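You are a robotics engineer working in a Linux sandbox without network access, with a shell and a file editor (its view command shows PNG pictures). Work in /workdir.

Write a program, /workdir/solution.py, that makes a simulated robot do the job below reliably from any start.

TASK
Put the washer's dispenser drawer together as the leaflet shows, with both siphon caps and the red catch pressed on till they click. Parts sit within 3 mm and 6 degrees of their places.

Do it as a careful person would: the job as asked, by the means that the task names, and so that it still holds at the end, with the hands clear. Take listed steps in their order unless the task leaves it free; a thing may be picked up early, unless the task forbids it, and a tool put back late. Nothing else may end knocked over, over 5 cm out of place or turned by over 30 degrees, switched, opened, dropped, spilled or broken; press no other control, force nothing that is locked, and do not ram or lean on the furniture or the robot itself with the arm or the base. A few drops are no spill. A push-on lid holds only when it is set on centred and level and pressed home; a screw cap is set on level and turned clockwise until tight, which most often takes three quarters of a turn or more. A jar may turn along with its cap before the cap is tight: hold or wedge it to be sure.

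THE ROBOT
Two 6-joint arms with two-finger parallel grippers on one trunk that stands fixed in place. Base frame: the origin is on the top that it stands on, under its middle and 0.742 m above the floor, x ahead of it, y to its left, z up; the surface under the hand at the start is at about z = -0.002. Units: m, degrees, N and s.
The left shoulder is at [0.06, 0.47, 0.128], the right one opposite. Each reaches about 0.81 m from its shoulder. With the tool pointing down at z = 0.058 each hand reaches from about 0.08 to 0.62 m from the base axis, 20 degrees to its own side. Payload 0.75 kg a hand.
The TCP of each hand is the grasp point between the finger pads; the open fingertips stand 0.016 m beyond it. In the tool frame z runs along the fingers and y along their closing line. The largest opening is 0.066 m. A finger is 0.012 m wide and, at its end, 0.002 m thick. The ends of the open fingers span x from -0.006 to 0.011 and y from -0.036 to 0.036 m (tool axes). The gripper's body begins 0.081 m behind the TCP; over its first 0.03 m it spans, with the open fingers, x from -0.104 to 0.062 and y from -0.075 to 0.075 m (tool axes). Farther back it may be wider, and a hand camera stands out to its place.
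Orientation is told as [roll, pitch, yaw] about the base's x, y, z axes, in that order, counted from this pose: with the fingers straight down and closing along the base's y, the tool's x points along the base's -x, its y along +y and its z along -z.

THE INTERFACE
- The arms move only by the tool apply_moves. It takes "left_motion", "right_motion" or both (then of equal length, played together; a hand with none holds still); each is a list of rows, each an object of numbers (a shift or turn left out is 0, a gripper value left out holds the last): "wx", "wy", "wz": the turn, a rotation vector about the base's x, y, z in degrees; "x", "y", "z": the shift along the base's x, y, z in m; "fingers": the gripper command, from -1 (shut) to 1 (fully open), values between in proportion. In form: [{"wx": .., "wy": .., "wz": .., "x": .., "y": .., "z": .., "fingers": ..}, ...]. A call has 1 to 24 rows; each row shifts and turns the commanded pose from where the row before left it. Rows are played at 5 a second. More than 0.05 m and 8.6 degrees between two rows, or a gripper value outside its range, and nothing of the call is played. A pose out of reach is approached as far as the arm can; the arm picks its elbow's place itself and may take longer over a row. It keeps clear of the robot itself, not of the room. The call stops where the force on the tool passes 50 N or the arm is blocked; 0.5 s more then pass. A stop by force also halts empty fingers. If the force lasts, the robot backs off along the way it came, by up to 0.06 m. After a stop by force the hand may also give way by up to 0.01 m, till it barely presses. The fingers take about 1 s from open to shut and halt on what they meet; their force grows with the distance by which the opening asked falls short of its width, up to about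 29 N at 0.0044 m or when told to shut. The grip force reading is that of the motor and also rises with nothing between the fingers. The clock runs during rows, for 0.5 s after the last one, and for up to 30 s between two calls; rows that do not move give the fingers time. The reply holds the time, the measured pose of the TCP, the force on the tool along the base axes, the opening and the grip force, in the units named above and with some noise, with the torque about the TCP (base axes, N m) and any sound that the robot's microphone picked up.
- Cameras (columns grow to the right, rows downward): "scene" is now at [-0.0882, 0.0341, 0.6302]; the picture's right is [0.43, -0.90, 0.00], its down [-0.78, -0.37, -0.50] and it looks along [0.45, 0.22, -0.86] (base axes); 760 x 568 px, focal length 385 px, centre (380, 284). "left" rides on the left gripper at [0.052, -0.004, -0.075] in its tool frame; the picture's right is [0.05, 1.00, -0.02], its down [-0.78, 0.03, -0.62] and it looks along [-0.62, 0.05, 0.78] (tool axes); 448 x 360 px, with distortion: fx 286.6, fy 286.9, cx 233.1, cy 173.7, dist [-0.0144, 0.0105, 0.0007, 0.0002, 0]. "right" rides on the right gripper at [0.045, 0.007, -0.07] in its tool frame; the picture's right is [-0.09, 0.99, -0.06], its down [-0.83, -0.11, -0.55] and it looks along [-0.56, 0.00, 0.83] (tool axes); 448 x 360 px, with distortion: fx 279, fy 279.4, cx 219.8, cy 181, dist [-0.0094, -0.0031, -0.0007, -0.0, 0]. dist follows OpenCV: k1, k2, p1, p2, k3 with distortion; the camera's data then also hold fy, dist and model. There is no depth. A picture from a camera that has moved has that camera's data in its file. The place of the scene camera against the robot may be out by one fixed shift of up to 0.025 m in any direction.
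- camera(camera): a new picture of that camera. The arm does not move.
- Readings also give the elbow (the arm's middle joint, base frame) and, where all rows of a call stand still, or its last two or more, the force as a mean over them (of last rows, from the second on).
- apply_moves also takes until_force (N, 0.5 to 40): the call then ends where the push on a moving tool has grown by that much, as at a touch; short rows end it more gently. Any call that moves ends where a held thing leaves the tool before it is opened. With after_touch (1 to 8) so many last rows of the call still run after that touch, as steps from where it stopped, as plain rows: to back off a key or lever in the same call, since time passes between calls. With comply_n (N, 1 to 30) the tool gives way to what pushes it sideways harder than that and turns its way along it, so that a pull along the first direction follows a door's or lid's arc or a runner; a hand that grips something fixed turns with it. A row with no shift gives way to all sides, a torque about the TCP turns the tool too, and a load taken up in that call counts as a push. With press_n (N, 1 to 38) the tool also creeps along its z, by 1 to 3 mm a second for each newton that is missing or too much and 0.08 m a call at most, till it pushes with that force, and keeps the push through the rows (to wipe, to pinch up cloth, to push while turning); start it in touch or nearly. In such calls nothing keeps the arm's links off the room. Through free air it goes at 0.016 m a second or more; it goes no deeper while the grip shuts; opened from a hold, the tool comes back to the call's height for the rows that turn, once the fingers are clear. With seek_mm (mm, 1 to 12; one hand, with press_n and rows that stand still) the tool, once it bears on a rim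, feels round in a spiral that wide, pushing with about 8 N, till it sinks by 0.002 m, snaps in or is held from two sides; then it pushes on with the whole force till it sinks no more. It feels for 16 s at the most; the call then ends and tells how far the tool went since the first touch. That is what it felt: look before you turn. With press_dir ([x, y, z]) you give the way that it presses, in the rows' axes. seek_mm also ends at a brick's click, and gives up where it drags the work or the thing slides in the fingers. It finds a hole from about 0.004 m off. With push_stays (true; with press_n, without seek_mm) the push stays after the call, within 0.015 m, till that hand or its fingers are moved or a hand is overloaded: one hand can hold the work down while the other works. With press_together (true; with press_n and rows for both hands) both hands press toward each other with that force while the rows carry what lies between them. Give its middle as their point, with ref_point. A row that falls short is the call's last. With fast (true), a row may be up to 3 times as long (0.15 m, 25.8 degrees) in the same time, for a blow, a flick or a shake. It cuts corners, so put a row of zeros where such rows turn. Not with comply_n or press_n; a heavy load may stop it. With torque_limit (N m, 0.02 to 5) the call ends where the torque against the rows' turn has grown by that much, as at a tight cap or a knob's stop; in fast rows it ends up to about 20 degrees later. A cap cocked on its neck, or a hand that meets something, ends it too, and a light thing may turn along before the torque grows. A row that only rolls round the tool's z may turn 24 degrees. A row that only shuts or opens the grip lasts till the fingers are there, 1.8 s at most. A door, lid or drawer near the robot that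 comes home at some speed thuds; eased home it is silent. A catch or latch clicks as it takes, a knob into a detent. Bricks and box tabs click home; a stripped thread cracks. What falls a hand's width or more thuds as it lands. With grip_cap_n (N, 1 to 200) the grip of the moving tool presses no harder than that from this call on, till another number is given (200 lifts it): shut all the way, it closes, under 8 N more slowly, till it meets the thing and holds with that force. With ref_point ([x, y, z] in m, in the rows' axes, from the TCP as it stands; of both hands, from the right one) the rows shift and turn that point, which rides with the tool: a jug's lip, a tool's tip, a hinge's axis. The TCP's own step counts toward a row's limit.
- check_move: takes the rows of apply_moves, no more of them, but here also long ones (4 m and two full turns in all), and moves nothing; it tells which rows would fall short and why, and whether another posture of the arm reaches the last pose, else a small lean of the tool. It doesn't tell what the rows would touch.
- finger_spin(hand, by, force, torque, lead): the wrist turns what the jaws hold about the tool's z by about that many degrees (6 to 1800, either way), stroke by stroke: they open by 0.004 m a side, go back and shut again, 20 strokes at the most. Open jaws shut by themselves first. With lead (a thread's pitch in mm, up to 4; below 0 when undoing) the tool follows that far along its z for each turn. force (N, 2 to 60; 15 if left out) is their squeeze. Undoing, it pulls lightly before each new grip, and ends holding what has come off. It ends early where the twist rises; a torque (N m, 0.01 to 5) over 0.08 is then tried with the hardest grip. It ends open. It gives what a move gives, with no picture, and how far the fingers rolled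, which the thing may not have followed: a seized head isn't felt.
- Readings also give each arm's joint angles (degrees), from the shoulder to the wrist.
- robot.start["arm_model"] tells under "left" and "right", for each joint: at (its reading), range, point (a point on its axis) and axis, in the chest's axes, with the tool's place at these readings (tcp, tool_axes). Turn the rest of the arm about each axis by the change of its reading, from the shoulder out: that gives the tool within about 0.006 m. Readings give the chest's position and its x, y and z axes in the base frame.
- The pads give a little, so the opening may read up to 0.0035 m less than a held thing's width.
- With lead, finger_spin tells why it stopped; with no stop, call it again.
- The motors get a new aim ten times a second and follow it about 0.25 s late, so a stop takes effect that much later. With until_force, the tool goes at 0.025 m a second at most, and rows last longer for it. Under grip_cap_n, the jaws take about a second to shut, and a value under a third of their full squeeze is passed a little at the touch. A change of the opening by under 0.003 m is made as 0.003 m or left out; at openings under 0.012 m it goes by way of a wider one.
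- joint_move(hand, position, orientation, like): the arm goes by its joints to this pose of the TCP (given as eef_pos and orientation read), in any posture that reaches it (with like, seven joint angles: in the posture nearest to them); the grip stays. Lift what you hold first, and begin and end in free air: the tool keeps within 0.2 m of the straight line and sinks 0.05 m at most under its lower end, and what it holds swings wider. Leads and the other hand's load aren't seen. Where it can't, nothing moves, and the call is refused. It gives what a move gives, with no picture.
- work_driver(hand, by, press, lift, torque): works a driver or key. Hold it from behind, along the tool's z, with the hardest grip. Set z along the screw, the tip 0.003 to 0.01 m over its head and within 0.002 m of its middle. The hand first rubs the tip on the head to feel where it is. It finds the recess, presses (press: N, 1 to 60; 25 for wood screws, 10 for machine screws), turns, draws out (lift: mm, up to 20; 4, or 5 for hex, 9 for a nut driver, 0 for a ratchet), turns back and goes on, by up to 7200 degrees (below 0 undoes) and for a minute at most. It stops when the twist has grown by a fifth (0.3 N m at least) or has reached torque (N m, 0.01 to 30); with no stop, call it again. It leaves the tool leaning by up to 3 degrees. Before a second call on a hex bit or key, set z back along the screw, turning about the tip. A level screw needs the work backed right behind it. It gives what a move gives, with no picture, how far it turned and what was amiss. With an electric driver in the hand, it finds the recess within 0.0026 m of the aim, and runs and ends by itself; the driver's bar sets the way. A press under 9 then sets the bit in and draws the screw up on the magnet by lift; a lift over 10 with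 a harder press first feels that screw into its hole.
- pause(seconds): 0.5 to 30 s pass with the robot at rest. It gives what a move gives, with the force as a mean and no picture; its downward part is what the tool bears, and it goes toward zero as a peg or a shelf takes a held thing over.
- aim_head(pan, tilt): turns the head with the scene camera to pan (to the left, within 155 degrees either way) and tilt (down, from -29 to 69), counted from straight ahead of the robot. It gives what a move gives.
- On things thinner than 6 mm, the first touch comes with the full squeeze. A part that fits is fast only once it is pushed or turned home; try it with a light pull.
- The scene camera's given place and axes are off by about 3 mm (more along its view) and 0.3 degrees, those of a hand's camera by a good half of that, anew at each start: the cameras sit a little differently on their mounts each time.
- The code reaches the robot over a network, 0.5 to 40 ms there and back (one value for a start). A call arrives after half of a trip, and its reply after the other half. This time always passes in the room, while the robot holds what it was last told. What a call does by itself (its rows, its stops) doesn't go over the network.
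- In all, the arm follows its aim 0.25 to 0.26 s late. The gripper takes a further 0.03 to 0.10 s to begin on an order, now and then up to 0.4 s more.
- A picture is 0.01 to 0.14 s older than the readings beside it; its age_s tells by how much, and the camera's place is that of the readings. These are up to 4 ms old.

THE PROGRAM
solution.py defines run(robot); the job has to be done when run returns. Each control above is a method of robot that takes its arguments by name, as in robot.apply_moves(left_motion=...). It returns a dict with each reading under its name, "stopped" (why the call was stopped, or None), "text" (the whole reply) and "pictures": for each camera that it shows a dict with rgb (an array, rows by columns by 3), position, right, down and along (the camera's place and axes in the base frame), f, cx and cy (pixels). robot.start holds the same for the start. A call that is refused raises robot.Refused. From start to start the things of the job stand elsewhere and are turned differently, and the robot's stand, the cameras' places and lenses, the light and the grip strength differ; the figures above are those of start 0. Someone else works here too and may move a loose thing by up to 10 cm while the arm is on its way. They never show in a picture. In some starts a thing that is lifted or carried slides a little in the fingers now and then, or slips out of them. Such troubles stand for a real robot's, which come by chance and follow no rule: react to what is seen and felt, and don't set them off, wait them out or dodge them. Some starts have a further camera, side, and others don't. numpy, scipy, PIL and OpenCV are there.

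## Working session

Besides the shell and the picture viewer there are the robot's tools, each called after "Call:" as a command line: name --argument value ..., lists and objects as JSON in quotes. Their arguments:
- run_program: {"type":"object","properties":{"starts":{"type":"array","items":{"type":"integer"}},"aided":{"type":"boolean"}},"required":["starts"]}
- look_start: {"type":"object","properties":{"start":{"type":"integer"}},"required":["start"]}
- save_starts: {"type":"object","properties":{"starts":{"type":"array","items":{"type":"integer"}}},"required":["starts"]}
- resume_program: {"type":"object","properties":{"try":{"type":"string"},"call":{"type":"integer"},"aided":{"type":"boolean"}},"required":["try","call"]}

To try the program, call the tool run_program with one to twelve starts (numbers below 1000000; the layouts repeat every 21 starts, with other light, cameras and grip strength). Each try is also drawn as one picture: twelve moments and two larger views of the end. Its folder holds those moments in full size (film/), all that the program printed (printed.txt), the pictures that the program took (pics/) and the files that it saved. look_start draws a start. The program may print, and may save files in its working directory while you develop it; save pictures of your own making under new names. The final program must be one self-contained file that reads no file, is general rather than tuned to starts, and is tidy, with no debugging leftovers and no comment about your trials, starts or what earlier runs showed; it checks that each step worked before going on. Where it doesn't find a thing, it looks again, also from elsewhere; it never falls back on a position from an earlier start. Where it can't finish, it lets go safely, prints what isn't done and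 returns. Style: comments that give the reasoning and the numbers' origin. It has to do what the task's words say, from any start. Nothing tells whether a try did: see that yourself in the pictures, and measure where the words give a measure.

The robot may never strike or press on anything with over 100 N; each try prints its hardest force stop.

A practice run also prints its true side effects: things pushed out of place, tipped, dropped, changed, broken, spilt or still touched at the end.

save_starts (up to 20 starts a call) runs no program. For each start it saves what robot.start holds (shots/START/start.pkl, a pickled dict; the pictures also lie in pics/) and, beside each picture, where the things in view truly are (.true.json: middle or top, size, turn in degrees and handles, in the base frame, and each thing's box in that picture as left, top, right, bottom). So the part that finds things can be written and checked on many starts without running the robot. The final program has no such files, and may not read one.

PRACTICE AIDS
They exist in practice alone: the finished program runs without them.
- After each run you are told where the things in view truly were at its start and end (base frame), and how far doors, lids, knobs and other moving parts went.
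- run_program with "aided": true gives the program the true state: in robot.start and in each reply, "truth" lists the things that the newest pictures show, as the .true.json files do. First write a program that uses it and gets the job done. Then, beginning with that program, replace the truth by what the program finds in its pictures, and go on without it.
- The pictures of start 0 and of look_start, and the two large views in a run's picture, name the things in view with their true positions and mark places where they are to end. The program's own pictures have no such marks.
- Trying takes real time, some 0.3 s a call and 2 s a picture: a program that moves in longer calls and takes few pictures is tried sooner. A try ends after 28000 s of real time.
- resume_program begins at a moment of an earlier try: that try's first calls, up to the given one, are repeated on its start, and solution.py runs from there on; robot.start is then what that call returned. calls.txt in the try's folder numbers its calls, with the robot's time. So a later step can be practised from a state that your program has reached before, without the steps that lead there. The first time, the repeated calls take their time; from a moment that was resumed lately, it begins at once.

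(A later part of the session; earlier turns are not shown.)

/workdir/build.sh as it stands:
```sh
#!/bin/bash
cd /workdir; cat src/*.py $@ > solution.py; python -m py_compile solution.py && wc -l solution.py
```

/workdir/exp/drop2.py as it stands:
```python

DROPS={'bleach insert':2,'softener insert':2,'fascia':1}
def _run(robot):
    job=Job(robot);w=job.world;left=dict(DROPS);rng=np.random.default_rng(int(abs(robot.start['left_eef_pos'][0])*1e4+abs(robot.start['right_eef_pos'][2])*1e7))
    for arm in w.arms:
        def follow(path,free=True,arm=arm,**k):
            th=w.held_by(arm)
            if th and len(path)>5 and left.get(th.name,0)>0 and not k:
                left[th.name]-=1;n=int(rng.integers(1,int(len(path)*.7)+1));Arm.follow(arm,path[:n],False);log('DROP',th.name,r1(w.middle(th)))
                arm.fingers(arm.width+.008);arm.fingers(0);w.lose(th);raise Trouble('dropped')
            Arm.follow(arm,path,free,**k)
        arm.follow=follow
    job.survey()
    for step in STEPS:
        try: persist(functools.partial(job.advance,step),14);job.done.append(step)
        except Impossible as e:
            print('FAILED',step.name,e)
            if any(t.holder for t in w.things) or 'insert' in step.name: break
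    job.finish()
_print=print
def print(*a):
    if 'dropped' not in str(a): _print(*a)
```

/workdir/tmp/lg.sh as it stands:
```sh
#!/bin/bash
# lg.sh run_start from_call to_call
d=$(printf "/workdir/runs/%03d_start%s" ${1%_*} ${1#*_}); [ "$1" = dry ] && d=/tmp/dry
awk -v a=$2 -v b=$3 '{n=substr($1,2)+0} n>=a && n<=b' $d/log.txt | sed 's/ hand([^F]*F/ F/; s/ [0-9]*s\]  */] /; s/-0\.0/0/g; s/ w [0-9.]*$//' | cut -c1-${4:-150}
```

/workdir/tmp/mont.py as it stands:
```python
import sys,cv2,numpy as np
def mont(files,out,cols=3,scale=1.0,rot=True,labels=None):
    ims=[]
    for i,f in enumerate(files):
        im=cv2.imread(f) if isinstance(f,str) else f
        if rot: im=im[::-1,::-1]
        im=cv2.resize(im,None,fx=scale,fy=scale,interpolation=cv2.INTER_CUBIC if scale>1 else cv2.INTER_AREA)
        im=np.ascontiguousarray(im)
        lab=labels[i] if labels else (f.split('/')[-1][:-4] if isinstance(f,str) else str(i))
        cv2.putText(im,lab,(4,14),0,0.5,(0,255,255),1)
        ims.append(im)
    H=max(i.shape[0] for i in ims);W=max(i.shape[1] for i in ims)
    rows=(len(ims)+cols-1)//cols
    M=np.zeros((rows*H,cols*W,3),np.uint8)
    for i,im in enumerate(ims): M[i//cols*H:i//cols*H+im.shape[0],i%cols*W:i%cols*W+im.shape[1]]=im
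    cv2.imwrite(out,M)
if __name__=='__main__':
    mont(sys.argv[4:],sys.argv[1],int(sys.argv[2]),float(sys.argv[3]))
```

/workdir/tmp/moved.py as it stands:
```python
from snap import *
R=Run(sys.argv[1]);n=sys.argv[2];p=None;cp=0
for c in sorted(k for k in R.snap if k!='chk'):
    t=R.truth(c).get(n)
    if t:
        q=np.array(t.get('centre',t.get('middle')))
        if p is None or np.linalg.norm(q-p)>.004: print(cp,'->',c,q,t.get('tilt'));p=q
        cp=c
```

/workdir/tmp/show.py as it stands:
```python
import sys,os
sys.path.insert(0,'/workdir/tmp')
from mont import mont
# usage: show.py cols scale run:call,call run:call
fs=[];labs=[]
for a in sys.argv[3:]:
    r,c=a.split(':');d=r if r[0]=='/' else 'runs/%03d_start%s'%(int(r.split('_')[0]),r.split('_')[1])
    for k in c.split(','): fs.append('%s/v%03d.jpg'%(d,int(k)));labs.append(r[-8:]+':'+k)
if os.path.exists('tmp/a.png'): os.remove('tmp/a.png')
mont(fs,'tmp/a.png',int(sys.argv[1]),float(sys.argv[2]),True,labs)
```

```bash
cd /workdir; python - <<'E'
import cv2,numpy as np
P='/workdir/runs/026_start218/pics/%s.png'
n=['520_left','527_left','539_left','540_right','549_left','550_right','712_left','713_right','748_left','755_left','768_left','769_right']
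ims=[cv2.putText(cv2.imread(P%x),x,(5,18),0,.6,(0,255,255),2) for x in n]
cv2.imwrite('/workdir/tmp/a.png',np.vstack([np.hstack(ims[i:i+4]) for i in (0,4,8)]))
E
```

```text
(no output)
```

View /workdir/tmp/a.png

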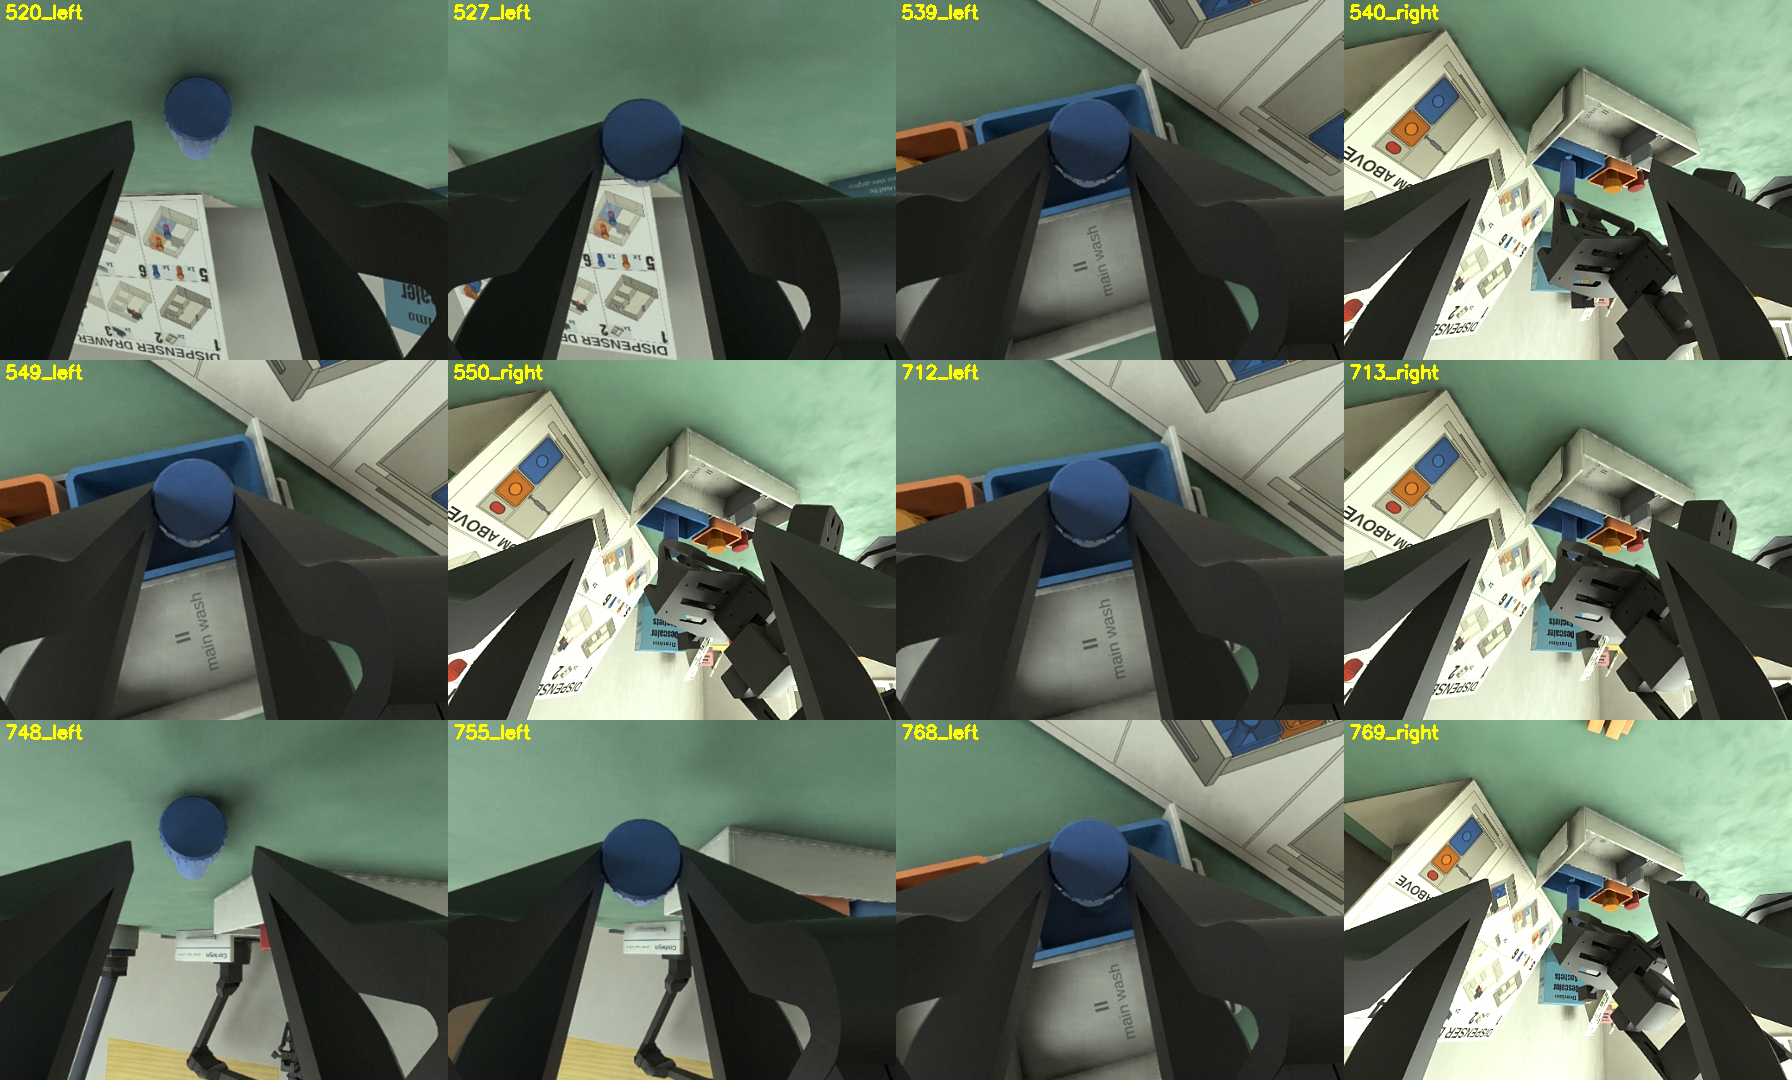

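```bash
cd /workdir; sed -i "s/^DROPS=.*/DROPS={'softener insert':1,'fascia':2}/" exp/drop2.py; ./build.sh exp/dev.py exp/drop2.py
```

```text
2542 solution.py
```

Call:
run_program --starts '[147,150,152,154,156,161,162,163,164,165]' --aided true

```text
start 147: the program ran to its end; ended at 920 s after 732 calls; force stops 0; side effects: none; picture: runs/029_start147/film.png
truly, at the start (base frame, m): dispenser drawer middle [0.152, 0.225, 0.026], turned 25.0 degrees; softener insert middle [0.35, 0.165, 0.021], turned -172.0 degrees; bleach insert middle [0.355, 0.329, 0.021], turned 147.0 degrees; liquid gate middle [0.249, -0.031, 0.031], turned 117.0 degrees; fascia panel middle [0.299, -0.131, 0.033], turned -179.0 degrees; softener siphon cap middle [0.297, 0.489, 0.009], turned -176.0 degrees; bleach siphon cap middle [0.208, 0.5, 0.009], turned 54.0 degrees; release catch middle [0.158, -0.06, 0.007], turned -137.0 degrees; dispenser drawer leaflet middle [0.542, 0.132, 0.125], turned -95.0 degrees
truly, at the end (base frame, m): dispenser drawer middle [0.153, 0.22, 0.026], turned 25.0 degrees; softener insert middle [0.201, 0.195, 0.025], turned 25.0 degrees; bleach insert middle [0.171, 0.261, 0.025], turned -155.0 degrees; liquid gate middle [0.116, 0.229, 0.028], turned -155.0 degrees; fascia panel middle [0.194, 0.128, 0.036], turned 25.0 degrees; softener siphon cap middle [0.201, 0.195, 0.038], turned 26.0 degrees; bleach siphon cap middle [0.171, 0.261, 0.038], turned -125.0 degrees; release catch middle [0.152, 0.303, 0.04], turned -155.0 degrees; descaler sachets box middle [0.55, 0.7, 0.06], turned 160.0 degrees; dispenser drawer leaflet middle [0.542, 0.132, 0.125], turned -95.0 degrees
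TA stopped in row 23 (right hand): the held thing left the tool
snaps 3 thuds 0
VERDICT ok

start 150: the program ran to its end; ended at 926 s after 734 calls; force stops 0; side effects: none; picture: runs/029_start150/film.png
truly, at the start (base frame, m): dispenser drawer middle [0.077, 0.145, 0.017], turned -99.0 degrees; softener insert middle [0.322, 0.264, 0.012], turned -91.0 degrees; bleach insert middle [0.183, 0.345, 0.012], turned 169.0 degrees; liquid gate middle [0.203, -0.02, 0.021], turned 95.0 degrees; fascia panel middle [0.231, -0.209, 0.024], turned -87.0 degrees; softener siphon cap middle [0.009, 0.298, 0.0], turned 166.0 degrees; bleach siphon cap middle [0.302, 0.07, 0.0], turned -38.0 degrees; release catch middle [0.437, -0.056, -0.001], turned 42.0 degrees; dispenser drawer leaflet middle [0.504, 0.297, 0.124], turned -100.0 degrees; descaler sachets box middle [0.562, 0.762, 0.076], turned -60.0 degrees
truly, at the end (base frame, m): dispenser drawer middle [0.077, 0.141, 0.017], turned -98.0 degrees; softener insert middle [0.033, 0.114, 0.016], turned -98.0 degrees; bleach insert middle [0.101, 0.104, 0.016], turned 172.0 degrees; liquid gate middle [0.104, 0.165, 0.019], turned -98.0 degrees; fascia panel middle [-0.019, 0.155, 0.026], turned -98.0 degrees; softener siphon cap middle [0.033, 0.114, 0.028], turned 126.0 degrees; bleach siphon cap middle [0.101, 0.104, 0.028], turned -52.0 degrees; release catch middle [0.144, 0.099, 0.03], turned -98.0 degrees; dispenser drawer leaflet middle [0.504, 0.297, 0.124], turned -100.0 degrees; descaler sachets box middle [0.562, 0.762, 0.076], turned -60.0 degrees
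snaps 3 thuds 1
VERDICT ok

start 152: the program ran to its end; ended at 1083 s after 912 calls; force stops 0; side effects: none; picture: runs/029_start152/film.png
truly, at the start (base frame, m): dispenser drawer middle [0.434, 0.186, 0.028], turned 174.0 degrees; softener insert middle [0.297, -0.082, 0.023], turned 175.0 degrees; bleach insert middle [0.279, 0.455, 0.023], turned 116.0 degrees; liquid gate middle [0.229, 0.203, 0.032], turned -85.0 degrees; fascia panel middle [0.152, -0.233, 0.035], turned -117.0 degrees; softener siphon cap middle [0.242, 0.036, 0.009], turned 74.0 degrees; bleach siphon cap middle [0.363, 0.375, 0.009], turned 160.0 degrees; release catch middle [0.422, -0.059, 0.008], turned 10.0 degrees; slotted block middle [0.229, 0.203, 0.009], turned 95.0 degrees
truly, at the end (base frame, m): dispenser drawer middle [0.436, 0.187, 0.028], turned 175.0 degrees; softener insert middle [0.405, 0.234, 0.027], turned -5.0 degrees; bleach insert middle [0.398, 0.157, 0.027], turned -95.0 degrees; liquid gate middle [0.465, 0.159, 0.03], turned -5.0 degrees; fascia panel middle [0.446, 0.292, 0.038], turned 175.0 degrees; softener siphon cap middle [0.405, 0.234, 0.04], turned -171.0 degrees; bleach siphon cap middle [0.398, 0.157, 0.04], turned -170.0 degrees; release catch middle [0.393, 0.11, 0.042], turned 176.0 degrees; slotted block middle [0.229, 0.203, 0.009], turned 95.0 degrees
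TA the softener insert hasn't been found yet
TA the grip on the fascia missed
TA the grip on the fascia missed
snaps 3 thuds 0
VERDICT ok

start 154: the program ran to its end; ended at 893 s after 747 calls; force stops 0; side effects: none; picture: runs/029_start154/film.png
truly, at the start (base frame, m): dispenser drawer middle [0.189, 0.167, 0.019], turned -100.0 degrees; softener insert middle [0.258, -0.004, 0.014], turned -61.0 degrees; bleach insert middle [0.245, 0.363, 0.014], turned 3.0 degrees; liquid gate middle [0.374, -0.067, 0.023], turned 82.0 degrees; fascia panel middle [0.388, 0.08, 0.026], turned -9.0 degrees; softener siphon cap middle [0.45, 0.368, 0.001], turned -3.0 degrees; bleach siphon cap middle [0.42, 0.241, 0.001], turned 124.0 degrees; release catch middle [0.116, 0.053, -0.001], turned 20.0 degrees; descaler sachets box middle [0.611, 0.653, 0.073], turned -105.0 degrees
truly, at the end (base frame, m): dispenser drawer middle [0.193, 0.164, 0.019], turned -100.0 degrees; softener insert middle [0.145, 0.137, 0.018], turned 80.0 degrees; bleach insert middle [0.219, 0.123, 0.018], turned -100.0 degrees; liquid gate middle [0.222, 0.188, 0.021], turned 80.0 degrees; fascia panel middle [0.091, 0.182, 0.029], turned -100.0 degrees; softener siphon cap middle [0.145, 0.137, 0.03], turned 156.0 degrees; bleach siphon cap middle [0.219, 0.123, 0.03], turned 6.0 degrees; release catch middle [0.264, 0.116, 0.033], turned 79.0 degrees; descaler sachets box middle [0.611, 0.653, 0.073], turned -105.0 degrees; slotted block middle [0.373, -0.068, 0.0], turned -100.0 degrees
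snaps 3 thuds 1
VERDICT ok

start 156: the program ran to its end; ended at 906 s after 755 calls; force stops 0; side effects: none; picture: runs/029_start156/film.png
truly, at the start (base frame, m): dispenser drawer middle [0.193, 0.163, 0.02], turned -29.0 degrees; softener insert middle [0.267, 0.457, 0.015], turned -49.0 degrees; bleach insert middle [0.414, 0.322, 0.015], turned 130.0 degrees; liquid gate middle [0.397, 0.002, 0.023], turned 86.0 degrees; fascia panel middle [0.253, -0.058, 0.026], turned 125.0 degrees; softener siphon cap middle [0.151, 0.336, 0.003], turned 82.0 degrees; bleach siphon cap middle [0.403, 0.161, 0.003], turned 159.0 degrees; release catch middle [0.392, 0.234, 0.001], turned 49.0 degrees; dispenser drawer leaflet middle [0.602, 0.319, 0.124], turned -79.0 degrees; slotted block middle [0.397, 0.002, 0.002], turned -94.0 degrees
truly, at the end (base frame, m): dispenser drawer middle [0.194, 0.16, 0.02], turned -30.0 degrees; softener insert middle [0.203, 0.109, 0.019], turned -30.0 degrees; bleach insert middle [0.238, 0.168, 0.019], turned 60.0 degrees; liquid gate middle [0.182, 0.193, 0.022], turned 150.0 degrees; fascia panel middle [0.146, 0.077, 0.029], turned -30.0 degrees; softener siphon cap middle [0.203, 0.109, 0.03], turned 164.0 degrees; bleach siphon cap middle [0.238, 0.168, 0.03], turned -14.0 degrees; release catch middle [0.26, 0.207, 0.032], turned -30.0 degrees; dispenser drawer leaflet middle [0.602, 0.319, 0.124], turned -79.0 degrees
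snaps 3 thuds 1
VERDICT ok

start 161: the program ran to its end; ended at 1214 s after 926 calls; force stops 0; side effects: none; picture: runs/029_start161/film.png
truly, at the start (base frame, m): dispenser drawer middle [0.375, 0.205, 0.022], turned -174.0 degrees; softener insert middle [0.262, 0.417, 0.017], turned 101.0 degrees; bleach insert middle [0.083, 0.255, 0.017], turned 67.0 degrees; liquid gate middle [0.299, -0.071, 0.026], turned 122.0 degrees; fascia panel middle [0.204, -0.26, 0.029], turned 104.0 degrees; softener siphon cap middle [0.162, -0.04, 0.004], turned 3.0 degrees; bleach siphon cap middle [0.423, -0.127, 0.004], turned -154.0 degrees; release catch middle [0.301, 0.043, 0.002], turned -10.0 degrees; slotted block middle [0.299, -0.071, 0.003], turned -58.0 degrees; dispenser drawer leaflet middle [0.653, 0.104, 0.119], turned -87.0 degrees; descaler sachets box middle [0.556, 0.578, 0.069], turned -98.0 degrees
truly, at the end (base frame, m): dispenser drawer middle [0.375, 0.204, 0.022], turned -173.0 degrees; softener insert middle [0.335, 0.242, 0.021], turned -173.0 degrees; bleach insert middle [0.344, 0.168, 0.021], turned -173.0 degrees; liquid gate middle [0.408, 0.183, 0.024], turned 7.0 degrees; fascia panel middle [0.363, 0.307, 0.032], turned -173.0 degrees; softener siphon cap middle [0.335, 0.242, 0.034], turned 8.0 degrees; bleach siphon cap middle [0.344, 0.168, 0.034], turned -174.0 degrees; release catch middle [0.349, 0.121, 0.036], turned -172.0 degrees; descaler sachets box middle [0.556, 0.578, 0.069], turned -98.0 degrees; slotted block middle [0.299, -0.071, 0.003], turned -58.0 degrees
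TA the softener insert lies otherwise than planned
TA the fascia hasn't been found yet
snaps 3 thuds 0
VERDICT ok

start 162: the program ran to its end; ended at 1259 s after 1078 calls; force stops 0; side effects: none; picture: runs/029_start162/film.png
truly, at the start (base frame, m): dispenser drawer middle [0.4, 0.105, 0.027], turned 104.0 degrees; softener insert middle [0.186, 0.289, 0.022], turned 86.0 degrees; bleach insert middle [0.083, 0.293, 0.022], turned 123.0 degrees; liquid gate middle [0.352, -0.08, 0.031], turned 89.0 degrees; fascia panel middle [0.168, -0.227, 0.034], turned -38.0 degrees; softener siphon cap middle [0.204, 0.038, 0.009], turned -86.0 degrees; bleach siphon cap middle [0.358, 0.244, 0.009], turned 92.0 degrees; release catch middle [0.43, 0.3, 0.007], turned -139.0 degrees; slotted block middle [0.352, -0.08, 0.008], turned -91.0 degrees; dispenser drawer leaflet middle [0.609, 0.154, 0.123], turned -84.0 degrees
truly, at the end (base frame, m): dispenser drawer middle [0.35, 0.145, 0.027], turned 104.0 degrees; softener insert middle [0.384, 0.19, 0.026], turned -76.0 degrees; bleach insert middle [0.311, 0.172, 0.026], turned 104.0 degrees; liquid gate middle [0.333, 0.11, 0.029], turned 104.0 degrees; fascia panel middle [0.45, 0.17, 0.037], turned 104.0 degrees; softener siphon cap middle [0.384, 0.19, 0.039], turned 77.0 degrees; bleach siphon cap middle [0.311, 0.172, 0.039], turned -179.0 degrees; release catch middle [0.265, 0.161, 0.041], turned 103.0 degrees; descaler sachets box middle [0.512, 0.674, 0.075], turned -117.0 degrees; slotted block middle [0.352, -0.08, 0.008], turned -91.0 degrees
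TA the fascia isn't where it was
TA the drawer isn't where it was
TA stopped in row 11 (left hand): the held thing left the tool
TA stopped in row 7 (left hand): the held thing left the tool
snaps 3 thuds 0
VERDICT ok

start 163: the program ran to its end; ended at 930 s after 772 calls; force stops 0; side effects: none; picture: runs/029_start163/film.png
truly, at the start (base frame, m): dispenser drawer middle [0.181, 0.09, 0.02], turned 175.0 degrees; softener insert middle [0.313, -0.104, 0.015], turned 4.0 degrees; bleach insert middle [0.27, 0.329, 0.015], turned 40.0 degrees; liquid gate middle [0.368, 0.03, 0.024], turned -115.0 degrees; fascia panel middle [0.146, -0.169, 0.026], turned 33.0 degrees; softener siphon cap middle [0.066, 0.313, 0.003], turned -31.0 degrees; bleach siphon cap middle [0.297, 0.239, 0.003], turned -91.0 degrees; release catch middle [0.308, -0.293, 0.001], turned 91.0 degrees; slotted block middle [0.368, 0.03, 0.002], turned 65.0 degrees; dispenser drawer leaflet middle [0.61, 0.101, 0.127], turned -94.0 degrees; descaler sachets box middle [0.618, 0.658, 0.053], turned -44.0 degrees
truly, at the end (base frame, m): dispenser drawer middle [0.177, 0.08, 0.02], turned 175.0 degrees; softener insert middle [0.147, 0.123, 0.019], turned -5.0 degrees; bleach insert middle [0.14, 0.052, 0.019], turned 85.0 degrees; liquid gate middle [0.203, 0.055, 0.022], turned 175.0 degrees; fascia panel middle [0.185, 0.18, 0.029], turned 175.0 degrees; softener siphon cap middle [0.147, 0.123, 0.031], turned -158.0 degrees; bleach siphon cap middle [0.14, 0.052, 0.031], turned -17.0 degrees; release catch middle [0.137, 0.008, 0.033], turned -5.0 degrees; descaler sachets box middle [0.618, 0.658, 0.053], turned -44.0 degrees
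snaps 3 thuds 0
VERDICT ok

start 164: the program ran to its end; ended at 886 s after 759 calls; force stops 0; side effects: none; picture: runs/029_start164/film.png
truly, at the start (base frame, m): dispenser drawer middle [0.265, 0.147, 0.028], turned 97.0 degrees; softener insert middle [0.339, -0.078, 0.023], turned 140.0 degrees; bleach insert middle [0.282, 0.313, 0.023], turned -133.0 degrees; liquid gate middle [0.04, 0.12, 0.032], turned 17.0 degrees; fascia panel middle [0.126, -0.293, 0.035], turned 120.0 degrees; softener siphon cap middle [0.095, 0.267, 0.009], turned 4.0 degrees; bleach siphon cap middle [0.01, 0.293, 0.009], turned -31.0 degrees; release catch middle [0.065, -0.07, 0.008], turned 139.0 degrees; dispenser drawer leaflet middle [0.507, 0.159, 0.136], turned -91.0 degrees; descaler sachets box middle [0.522, 0.572, 0.078], turned -133.0 degrees
truly, at the end (base frame, m): dispenser drawer middle [0.271, 0.144, 0.028], turned 97.0 degrees; softener insert middle [0.312, 0.185, 0.027], turned 97.0 degrees; bleach insert middle [0.236, 0.176, 0.027], turned -173.0 degrees; liquid gate middle [0.25, 0.111, 0.03], turned -83.0 degrees; fascia panel middle [0.378, 0.156, 0.038], turned 97.0 degrees; softener siphon cap middle [0.312, 0.185, 0.04], turned -174.0 degrees; bleach siphon cap middle [0.236, 0.176, 0.04], turned 174.0 degrees; release catch middle [0.187, 0.171, 0.042], turned 97.0 degrees; descaler sachets box middle [0.522, 0.572, 0.078], turned -133.0 degrees; dispenser drawer leaflet middle [0.507, 0.159, 0.136], turned -91.0 degrees
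snaps 3 thuds 1
VERDICT ok

start 165: the program ran to its end; ended at 914 s after 767 calls; force stops 0; side effects: none; picture: runs/029_start165/film.png
truly, at the start (base frame, m): dispenser drawer middle [0.416, 0.211, 0.024], turned -12.0 degrees; softener insert middle [0.203, 0.023, 0.019], turned 156.0 degrees; bleach insert middle [0.361, 0.359, 0.019], turned -52.0 degrees; liquid gate middle [0.466, 0.048, 0.028], turned 57.0 degrees; fascia panel middle [0.115, 0.007, 0.03], turned -62.0 degrees; softener siphon cap middle [0.269, 0.146, 0.007], turned 80.0 degrees; bleach siphon cap middle [0.245, 0.324, 0.007], turned -11.0 degrees; release catch middle [0.425, -0.124, 0.006], turned -144.0 degrees
truly, at the end (base frame, m): dispenser drawer middle [0.419, 0.208, 0.024], turned -13.0 degrees; softener insert middle [0.442, 0.162, 0.023], turned 167.0 degrees; bleach insert middle [0.457, 0.229, 0.023], turned -103.0 degrees; liquid gate middle [0.398, 0.236, 0.026], turned 167.0 degrees; fascia panel middle [0.398, 0.116, 0.033], turned -13.0 degrees; softener siphon cap middle [0.442, 0.162, 0.034], turned -179.0 degrees; bleach siphon cap middle [0.457, 0.229, 0.034], turned 59.0 degrees; release catch middle [0.466, 0.271, 0.036], turned -12.0 degrees
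snaps 3 thuds 0
VERDICT ok
```

```bash
cd /workdir/tmp; export OMP_NUM_THREADS=1 OPENBLAS_NUM_THREADS=1; python moved.py 29_162 "dispenser drawer"; grep "DROP\|TROUBLE\|PICK" ../runs/029_start162/log.txt | cut -c1-110 | grep -v dropped | tail -n +9; python moved.py 29_162 "fascia panel" | head -8
```

```text
0 -> 3 [0.4   0.105 0.027] 0
124 -> 139 [0.405 0.102 0.027] 0
410 -> 430 [0.41  0.099 0.027] 0
461 -> 471 [0.372 0.122 0.027] 0
606 -> 640 [0.364 0.126 0.027] 0
644 -> 680 [0.351 0.141 0.027] 0
681 -> 683 [0.355 0.142 0.027] 0
684 -> 711 [0.35  0.147 0.027] 0
[376 518s] PICK softener cap left lean 35 at (205.3 40.2 8.0) lead 3.1 s 1.039 table -3.1 expect w 23.9
[455 618s] PICK drawer left lean 0 at (410.5 101.6 26.3) lead 3.2 s 1.039 table -2.7 expect w 3.1
[476 654s] PICK fascia right lean 0 at (169.8 -224.9 33.3) lead 3.5 s 1.039 table -2.7 expect w 14.4
[489 672s] DROP fascia (161.6 -102.5 74.2)
[496 682s] PICK fascia right lean 0 at (167.3 -163.8 9.4) lead 2.4 s 1.039 table -2.6 expect w 5.7
[519 716s] PICK fascia right lean 45 at (171.1 -151.5 8.6) lead 3.0 s 1.039 table -2.6 expect w 13.8
[526 730s] TROUBLE the fascia isn't where it was
[530 738s] PICK fascia right lean -45 at (171.2 -150.8 9.8) lead 3.1 s 1.039 table -2.4 expect w 13.8
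[560 786s] PICK fascia right lean 0 at (171.8 -152.0 35.3) lead 3.1 s 1.038 table -2.3 expect w 14.4
[575 815s] DROP fascia (158.4 -77.7 66.9)
[584 834s] PICK fascia left lean 24 at (153.3 -81.6 33.6) lead 2.2 s 1.038 table -2.3 expect w 14.4
[712 980s] TROUBLE the drawer isn't where it was
[736 1048s] TROUBLE stopped in row 11 (left hand): the held thing left the tool; the commanded pose is now the
[754 1085s] PICK fascia left lean 0 at (374.3 381.7 11.6) lead 3.5 s 1.038 table -2.2 expect w 8.3
[778 1118s] PICK fascia left lean 0 at (382.4 378.0 10.2) lead 3.5 s 1.038 table -2.3 expect w 8.3
[789 1131s] TROUBLE stopped in row 7 (left hand): the held thing left the tool; the commanded pose is now the 
[794 1139s] PICK fascia left lean 0 at (390.3 368.1 11.4) lead 3.2 s 1.038 table -2.3 expect w 14.4
[824 1180s] PICK fascia left lean 12 at (402.6 353.4 34.7) lead 3.2 s 1.038 table -2.3 expect w 14.4
0 -> 3 [ 0.168 -0.227  0.034] 0
481 -> 488 [ 0.167 -0.227  0.068] 0
488 -> 494 [ 0.166 -0.165  0.01 ] 96
501 -> 508 [ 0.165 -0.166  0.043] 96
508 -> 510 [ 0.17  -0.156  0.035] 94
510 -> 519 [ 0.169 -0.152  0.01 ] 96
538 -> 553 [ 0.171 -0.154  0.053] 0
553 -> 560 [ 0.17  -0.153  0.034] 0
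```

```bash
cd /workdir/tmp; ./lg.sh 29_162 590 645 135; cd ..; grep look runs/029_start162/log.txt | awk -F'[[ ]' '$2>595 && $2<715{printf $2" "}'
```

```text
[590] (0.2 -0.4 -16.4)(0.0 0.0 -0.1) F (2.0 -5.3 1.7)
[591] (-2.1 0.3 -6.6)(0.0 0.1 -0.3) F (-0.8 4.5 1.1)
[592] (-0.7 -0.4 -4.1)(0.0 0.1 -0.3) F (-1.9 9.1 0.9)
[593] (-1.7 -0.6 -0.6)(-0.1 0.0 -0.1) F (0.2 -0.1 2.7)
[594] (-1.7 -0.5 -0.6)(0.0 0.0 -0.1) F (1.6 -1.7 3.0)
[595] in hand (-1.7 0.0 -0.6)(0.0 0.0 0.0) F (0.3 -1.3 -4.2)
[596] look l fascia 0.88/538/0 
[596] LOWER fascia to (472.7 149.3 0.7) mouth 49.8
[598] (-1.1 1.1 89.5)(0.2 0.3 -0.2) F (0.7 0.1 2.4)
[599] (-0.2 -0.9 74.2)(0.1 0 -0.3) F (2.0 -0.7 2.4)
[600] (6.9 106.4 86.4)(-47.0 -51.9 -73.5) F (-2.1 -9.1 -0.2)
[601] (6.9 106.3 86.4)(-47.0 -51.9 -73.5) F (-2.5 -7.7 0.3)
[601] ONLOOKER (-9.3 249.5 72.2)
[602] look l drawer 0.74/501/24 sI 0.71/165/2 bI 0.74/268/5 gate 0.67/172/4 sC 0.85/40/3 bC 0.69/110/3 
[603] look r fascia 0.54/376/4 sI 0.74/239/3 bI 0.86/291/3 gate 0.70/203/11 sC 0.56/92/1 bC 0.87/186/5 MISSED ['drawer']
[604] (3.7 0.0 61.9)(0.0 -0.3 0.2) F (-6.0 3.7 -0.8)
[605] look l drawer 0.72/483/8 sI 0.82/198/0 bI 0.85/258/0 gate 0.69/206/10 sC 0.84/48/0 bC 0.74/126/4 
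[606] look r fascia 0.53/340/3 sI 0.75/260/1 bI 0.86/294/0 gate 0.70/208/1 sC 0.58/95/1 bC 0.87/185/3 MISSED ['drawer']
[607] (1.9 0.0 63.3)(0.0 0.3 0.1) F (0.8 -0.7 3.2)
[608] (2.3 -0.2 58.8)(0.1 0.1 0.2) F (1.6 -0.2 1.8)
[609] (1.6 -0.7 56.4)(0 0.4 0.5) F (-1.6 0.6 3.8)
[610] (1.9 -0.4 56.2)(-0.4 -0.1 0) F (-5.4 3.9 -1.2)
[611] (-0.4 -1.1 56.4)(-0.4 0.6 0.3) F (0.1 -0.2 8.3)
[612] (-0.4 -1.0 56.3)(-0.4 0.5 0.0) F (0.5 0.3 7.5)
[613] (2.1 0.9 55.9)(0.1 0.0 0.1) F (-4.6 2.6 -2.0)
[614] (1.9 0.7 56.0)(0.1 0.0 0.1) F (-4.7 2.9 1.2)
[615] (0.6 -0.4 55.8)(-0.1 0.4 0.2) F (4.1 -1.1 11.3)
[616] (2.2 0.6 56.4)(0 -0.1 -0.1) F (-5.5 2.1 -3.2)
[617] (1.8 0.7 55.8)(0.2 0.2 -0.1) F (1.5 -0.9 5.3)
[618] (-0.3 -0.1 55.0)(-0.2 0.5 0.1) F (4.2 -0.9 11.5)
[619] (1.5 1.0 54.9)(0.1 0.0 0.1) F (-6.5 3.2 -2.5)
[620] (0.0 0.4 54.8)(-0.1 0.3 0) F (0.9 -0.7 9.2)
[621] (0.6 0.2 57.3)(-0.1 0.1 -0.2) F (-4.3 3.1 -3.0)
[622] (0.2 -0.3 54.8)(-0.1 0.1 0.1) F (3.2 -1.2 9.0)
[623] (0.8 0.4 55.0)(-0.4 0.4 0.2) F (7.8 -3.7 3.2)
[624] (1.8 2.3 54.8)(-0.5 0.4 0.2) F (7.6 -3.6 5.5)
[625] (1.0 2.1 54.8)(-0.3 0.3 0.4) F (-5.5 3.8 3.8)
[626] (1.9 2.8 54.8)(-0.4 0.3 0.2) F (5.4 -3.9 4.4)
[627] (3.0 3.9 54.6)(-0.3 0.3 0.2) F (4.9 -3.6 7.1)
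[628] (2.6 3.8 54.4)(-0.1 0.3 0.3) F (-6.8 3.3 3.9)
[629] (0 3.6 54.4)(0 0.2 0.1) F (-5.7 3.8 4.4)
[630] (-0.1 3.5 54.4)(-0.1 0.2 0) F (-1.2 1.9 9.0)
[631] (-1.5 3.5 54.8)(-0.2 0.3 0.1) F (-5.4 4.2 3.8)
[632] (-2.3 3.5 54.6)(-0.1 0.2 0.0) F (-3.5 3.3 3.8)
[633] (-2.9 3.4 54.4)(-0.1 0.4 0.1) F (3.6 -1.6 9.7)
[634] (-0.2 4.9 54.5)(-0.2 0.5 0.1) F (8.6 -5.8 4.0)
[635] (-0.3 4.7 54.5)(-0.1 0.5 0.2) F (-5.3 2.1 5.1)
[636] (-0.2 4.7 54.4)(-0.1 0.6 0.1) F (6.3 -3.5 11.8)
[637] (2.2 5.2 54.2)(0 0.5 0.2) F (5.7 -4.7 3.8)
[638] (2.3 5.2 54.1)(0 0.5 0.2) F (3.9 -3.6 7.6)
[639] (4.7 5.5 63.5)(0.3 -0.2 0.5) F (1.2 0.3 -4.3)
[640] look l drawer 0.80/355/8 sI 0.86/167/2 bI 0.83/227/1 gate 0.77/224/7 bC 0.67/112/5 
[641] look r fascia 0.53/344/4 sI 0.80/299/3 bI 0.86/282/0 gate 0.74/226/3 sC 0.55/97/1 bC 0.81/166/2 
[642] (1.2 0.7 56.9)(0.1 -0.5 -0.1) F (8.5 -4.9 0.0)
[643] look l drawer 0.75/520/15 sI 0.83/192/1 bI 0.85/183/1 gate 0.72/202/3 bC 0.78/113/3 
[644] look r sI 0.81/292/3 bI 0.86/269/1 gate 0.70/200/3 sC 0.58/100/1 bC 0.78/161/4 
[645] (0.9 0.2 57.4)(-0.2 0.3 -0.1) F (6.4 -1.9 2.5)
596 602 603 605 606 640 641 643 644 680 681 683 684 711 712 
```

```bash
cd /workdir; python tmp/show.py 3 0.65 29_162:596,605,606,641,644,712
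```

```text
(no output)
```

View /workdir/tmp/a.png

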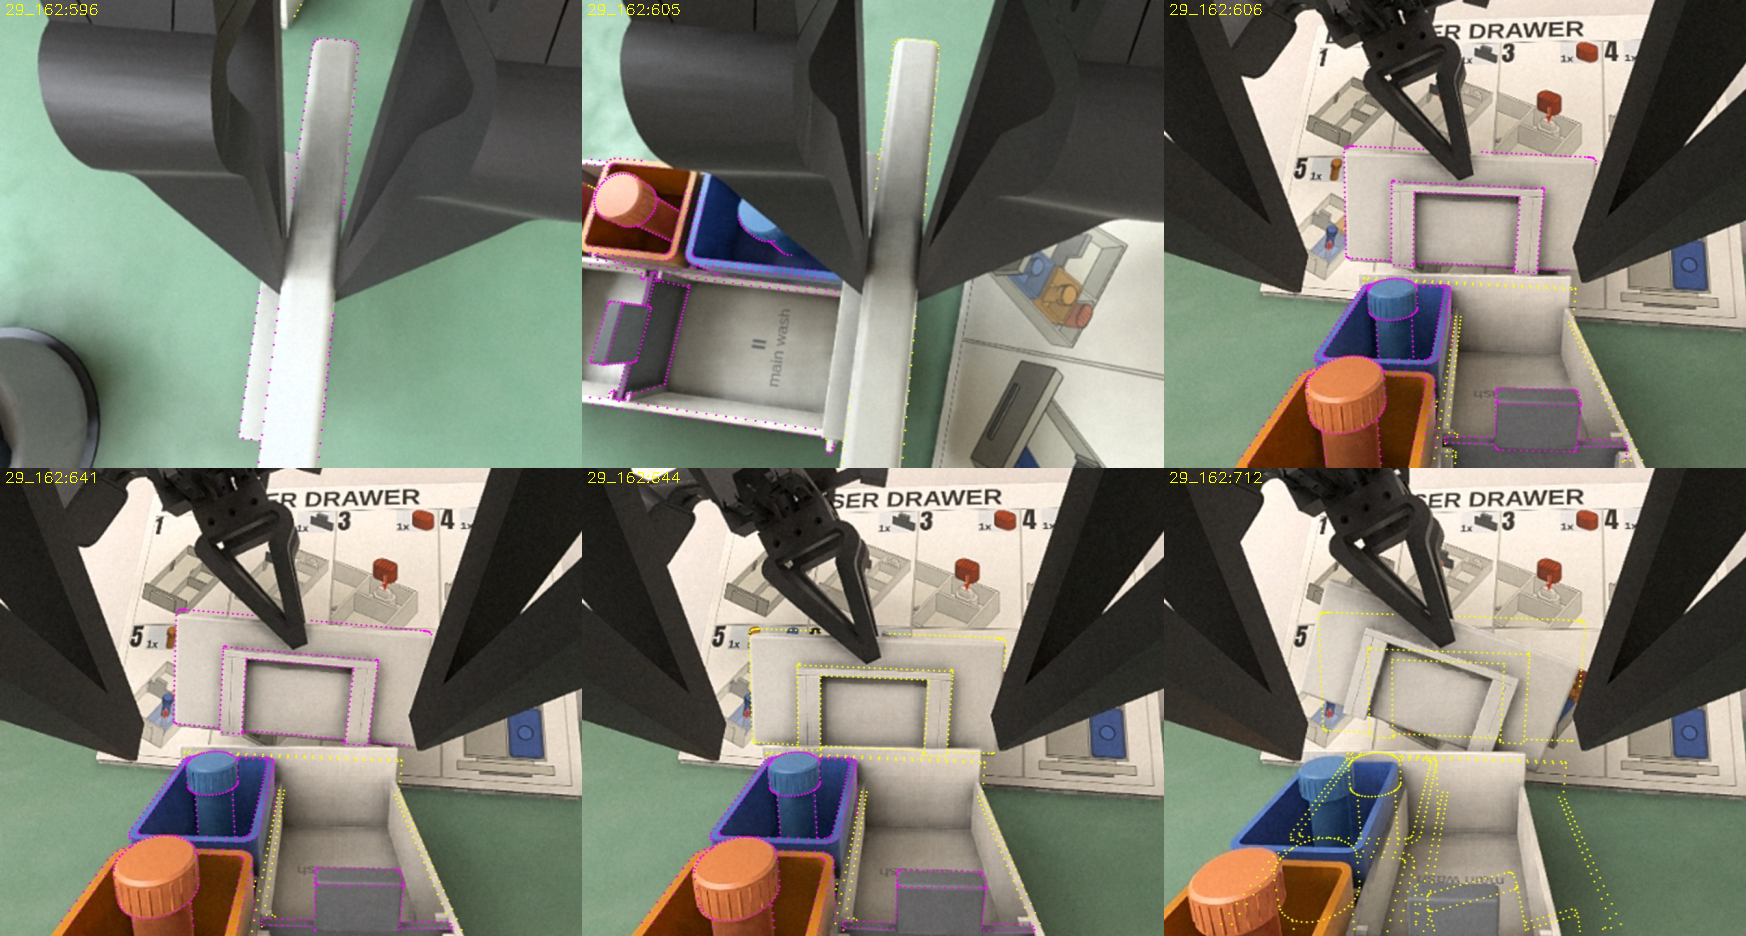

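```bash
cd /workdir && ls && cat src/j_place.py
```

```text
__pycache__
build.sh
exp
pics
runs
shots
solution.py
src
src_018
src_022
src_024
src_026
src_027
src_028
start0
tmp


# ----------------------------------------------------------------------------------------
# Lowering a part into its seat
# ----------------------------------------------------------------------------------------

class Descent:
    """Takes a held part down to the pose target(), whose rim it meets `mouth` above that."""

    def __init__(self, world, thing, target, mouth):
        self.world, self.thing, self.arm = world, thing, thing.holder
        self.target, self.mouth = target, mouth
        self.offset = np.zeros(3)
        self.onlooker = None  # the other arm, if its camera watches from the side

    def look(self):
        if self.onlooker is None:
            return [self.world.look(self.arm)]
        # Seen from the hand that holds it, the fascia is white on white and only misleads.
        return [self.world.look(self.arm, without=self.world["fascia"]), self.world.look(self.onlooker)]

    def aim(self, rise):
        return shifted(self.target() @ pose(None, self.offset), rise * UP) @ inverse(self.thing.pose)

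    def miss(self):
        return self.arm.miss(self.aim(0), self.thing.pose[:3, 3])

    def centre(self, play):
        """Come down to just over the rim. Joints that keep moving one way stick least, so the
        sideways corrections are made on the way down, and from higher up again if need be."""
        rise, lowest = self.miss()[2], self.mouth + 2.5 * MM
        for _ in range(16):
            centred = np.linalg.norm((self.miss() - rise * UP) @ self.target()[:3, :3] / play) < 1
            if rise > lowest:
                rise = max(rise - (4 if centred else 2) * MM, lowest)
            elif centred:
                return
            else:
                rise += 4 * MM
            self.arm.move(self.aim(rise))

    def feel_in(self, way):
        """Shift that way, up against a wall. Then bear down lightly and, while that gains nothing,
        sway along the wall. True once past the rim."""
        for free in (True, False):
            self.offset = self.offset + way / 2
            self.arm.move(self.aim(self.mouth + 2.5 * MM), free=free)
        sways = [1] * 2 + [-1] * 5 + [1] * 7
        while sways and self.miss()[2] > self.mouth - 11 * MM:
            rise = self.miss()[2]
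            self.arm.move(self.aim(rise - 2.5 * MM), free=False)
            if self.miss()[2] > rise - MM:
                self.offset[0] += sways.pop(0) * 1.5 * MM
        return bool(sways)

    def sink(self, guided=False):
        """Go on down till the part bears on something. True if that is the seat. A part that is
        `guided` by its seat already isn't steered any more."""
        arm, held = self.arm, self.thing.pose
        rise, check = self.miss()[2], self.mouth - 3 * MM
        while rise > -12 * MM and self.miss()[2] - rise < 7 * MM and arm.force[2] < 9:
            # On a rim, a part may just swivel between the pads with hardly more force than the
            # joints' friction shows (4 N), so it has to be looked at.
            if rise > 7 * MM and (rise < check or arm.force[2] > 4.3):
                self.look()
                check = check if rise >= check else -1
                if guided:
                    self.offset = self.offset + self.miss() * [1, 1, 0] @ self.target()[:3, :3]
                if np.linalg.norm(difference(self.thing.pose, held)[3:]) > 4 * DEG:
                    return False
            rise -= 3 * MM
            arm.move(self.aim(rise), free=False)
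        return self.miss()[2] < 7 * MM


def bear_down(arm, limit):
    """Push harder and harder from where the tool is, till something snaps in or at `limit` N."""
    snaps, T = arm.snaps, arm.tool()
    for force in range(4, limit + 24, 4):
        arm.push(T, force)
        if arm.snaps > snaps or arm.force[2] > limit:
            break
    arm.push(arm.tool(), 0)
```

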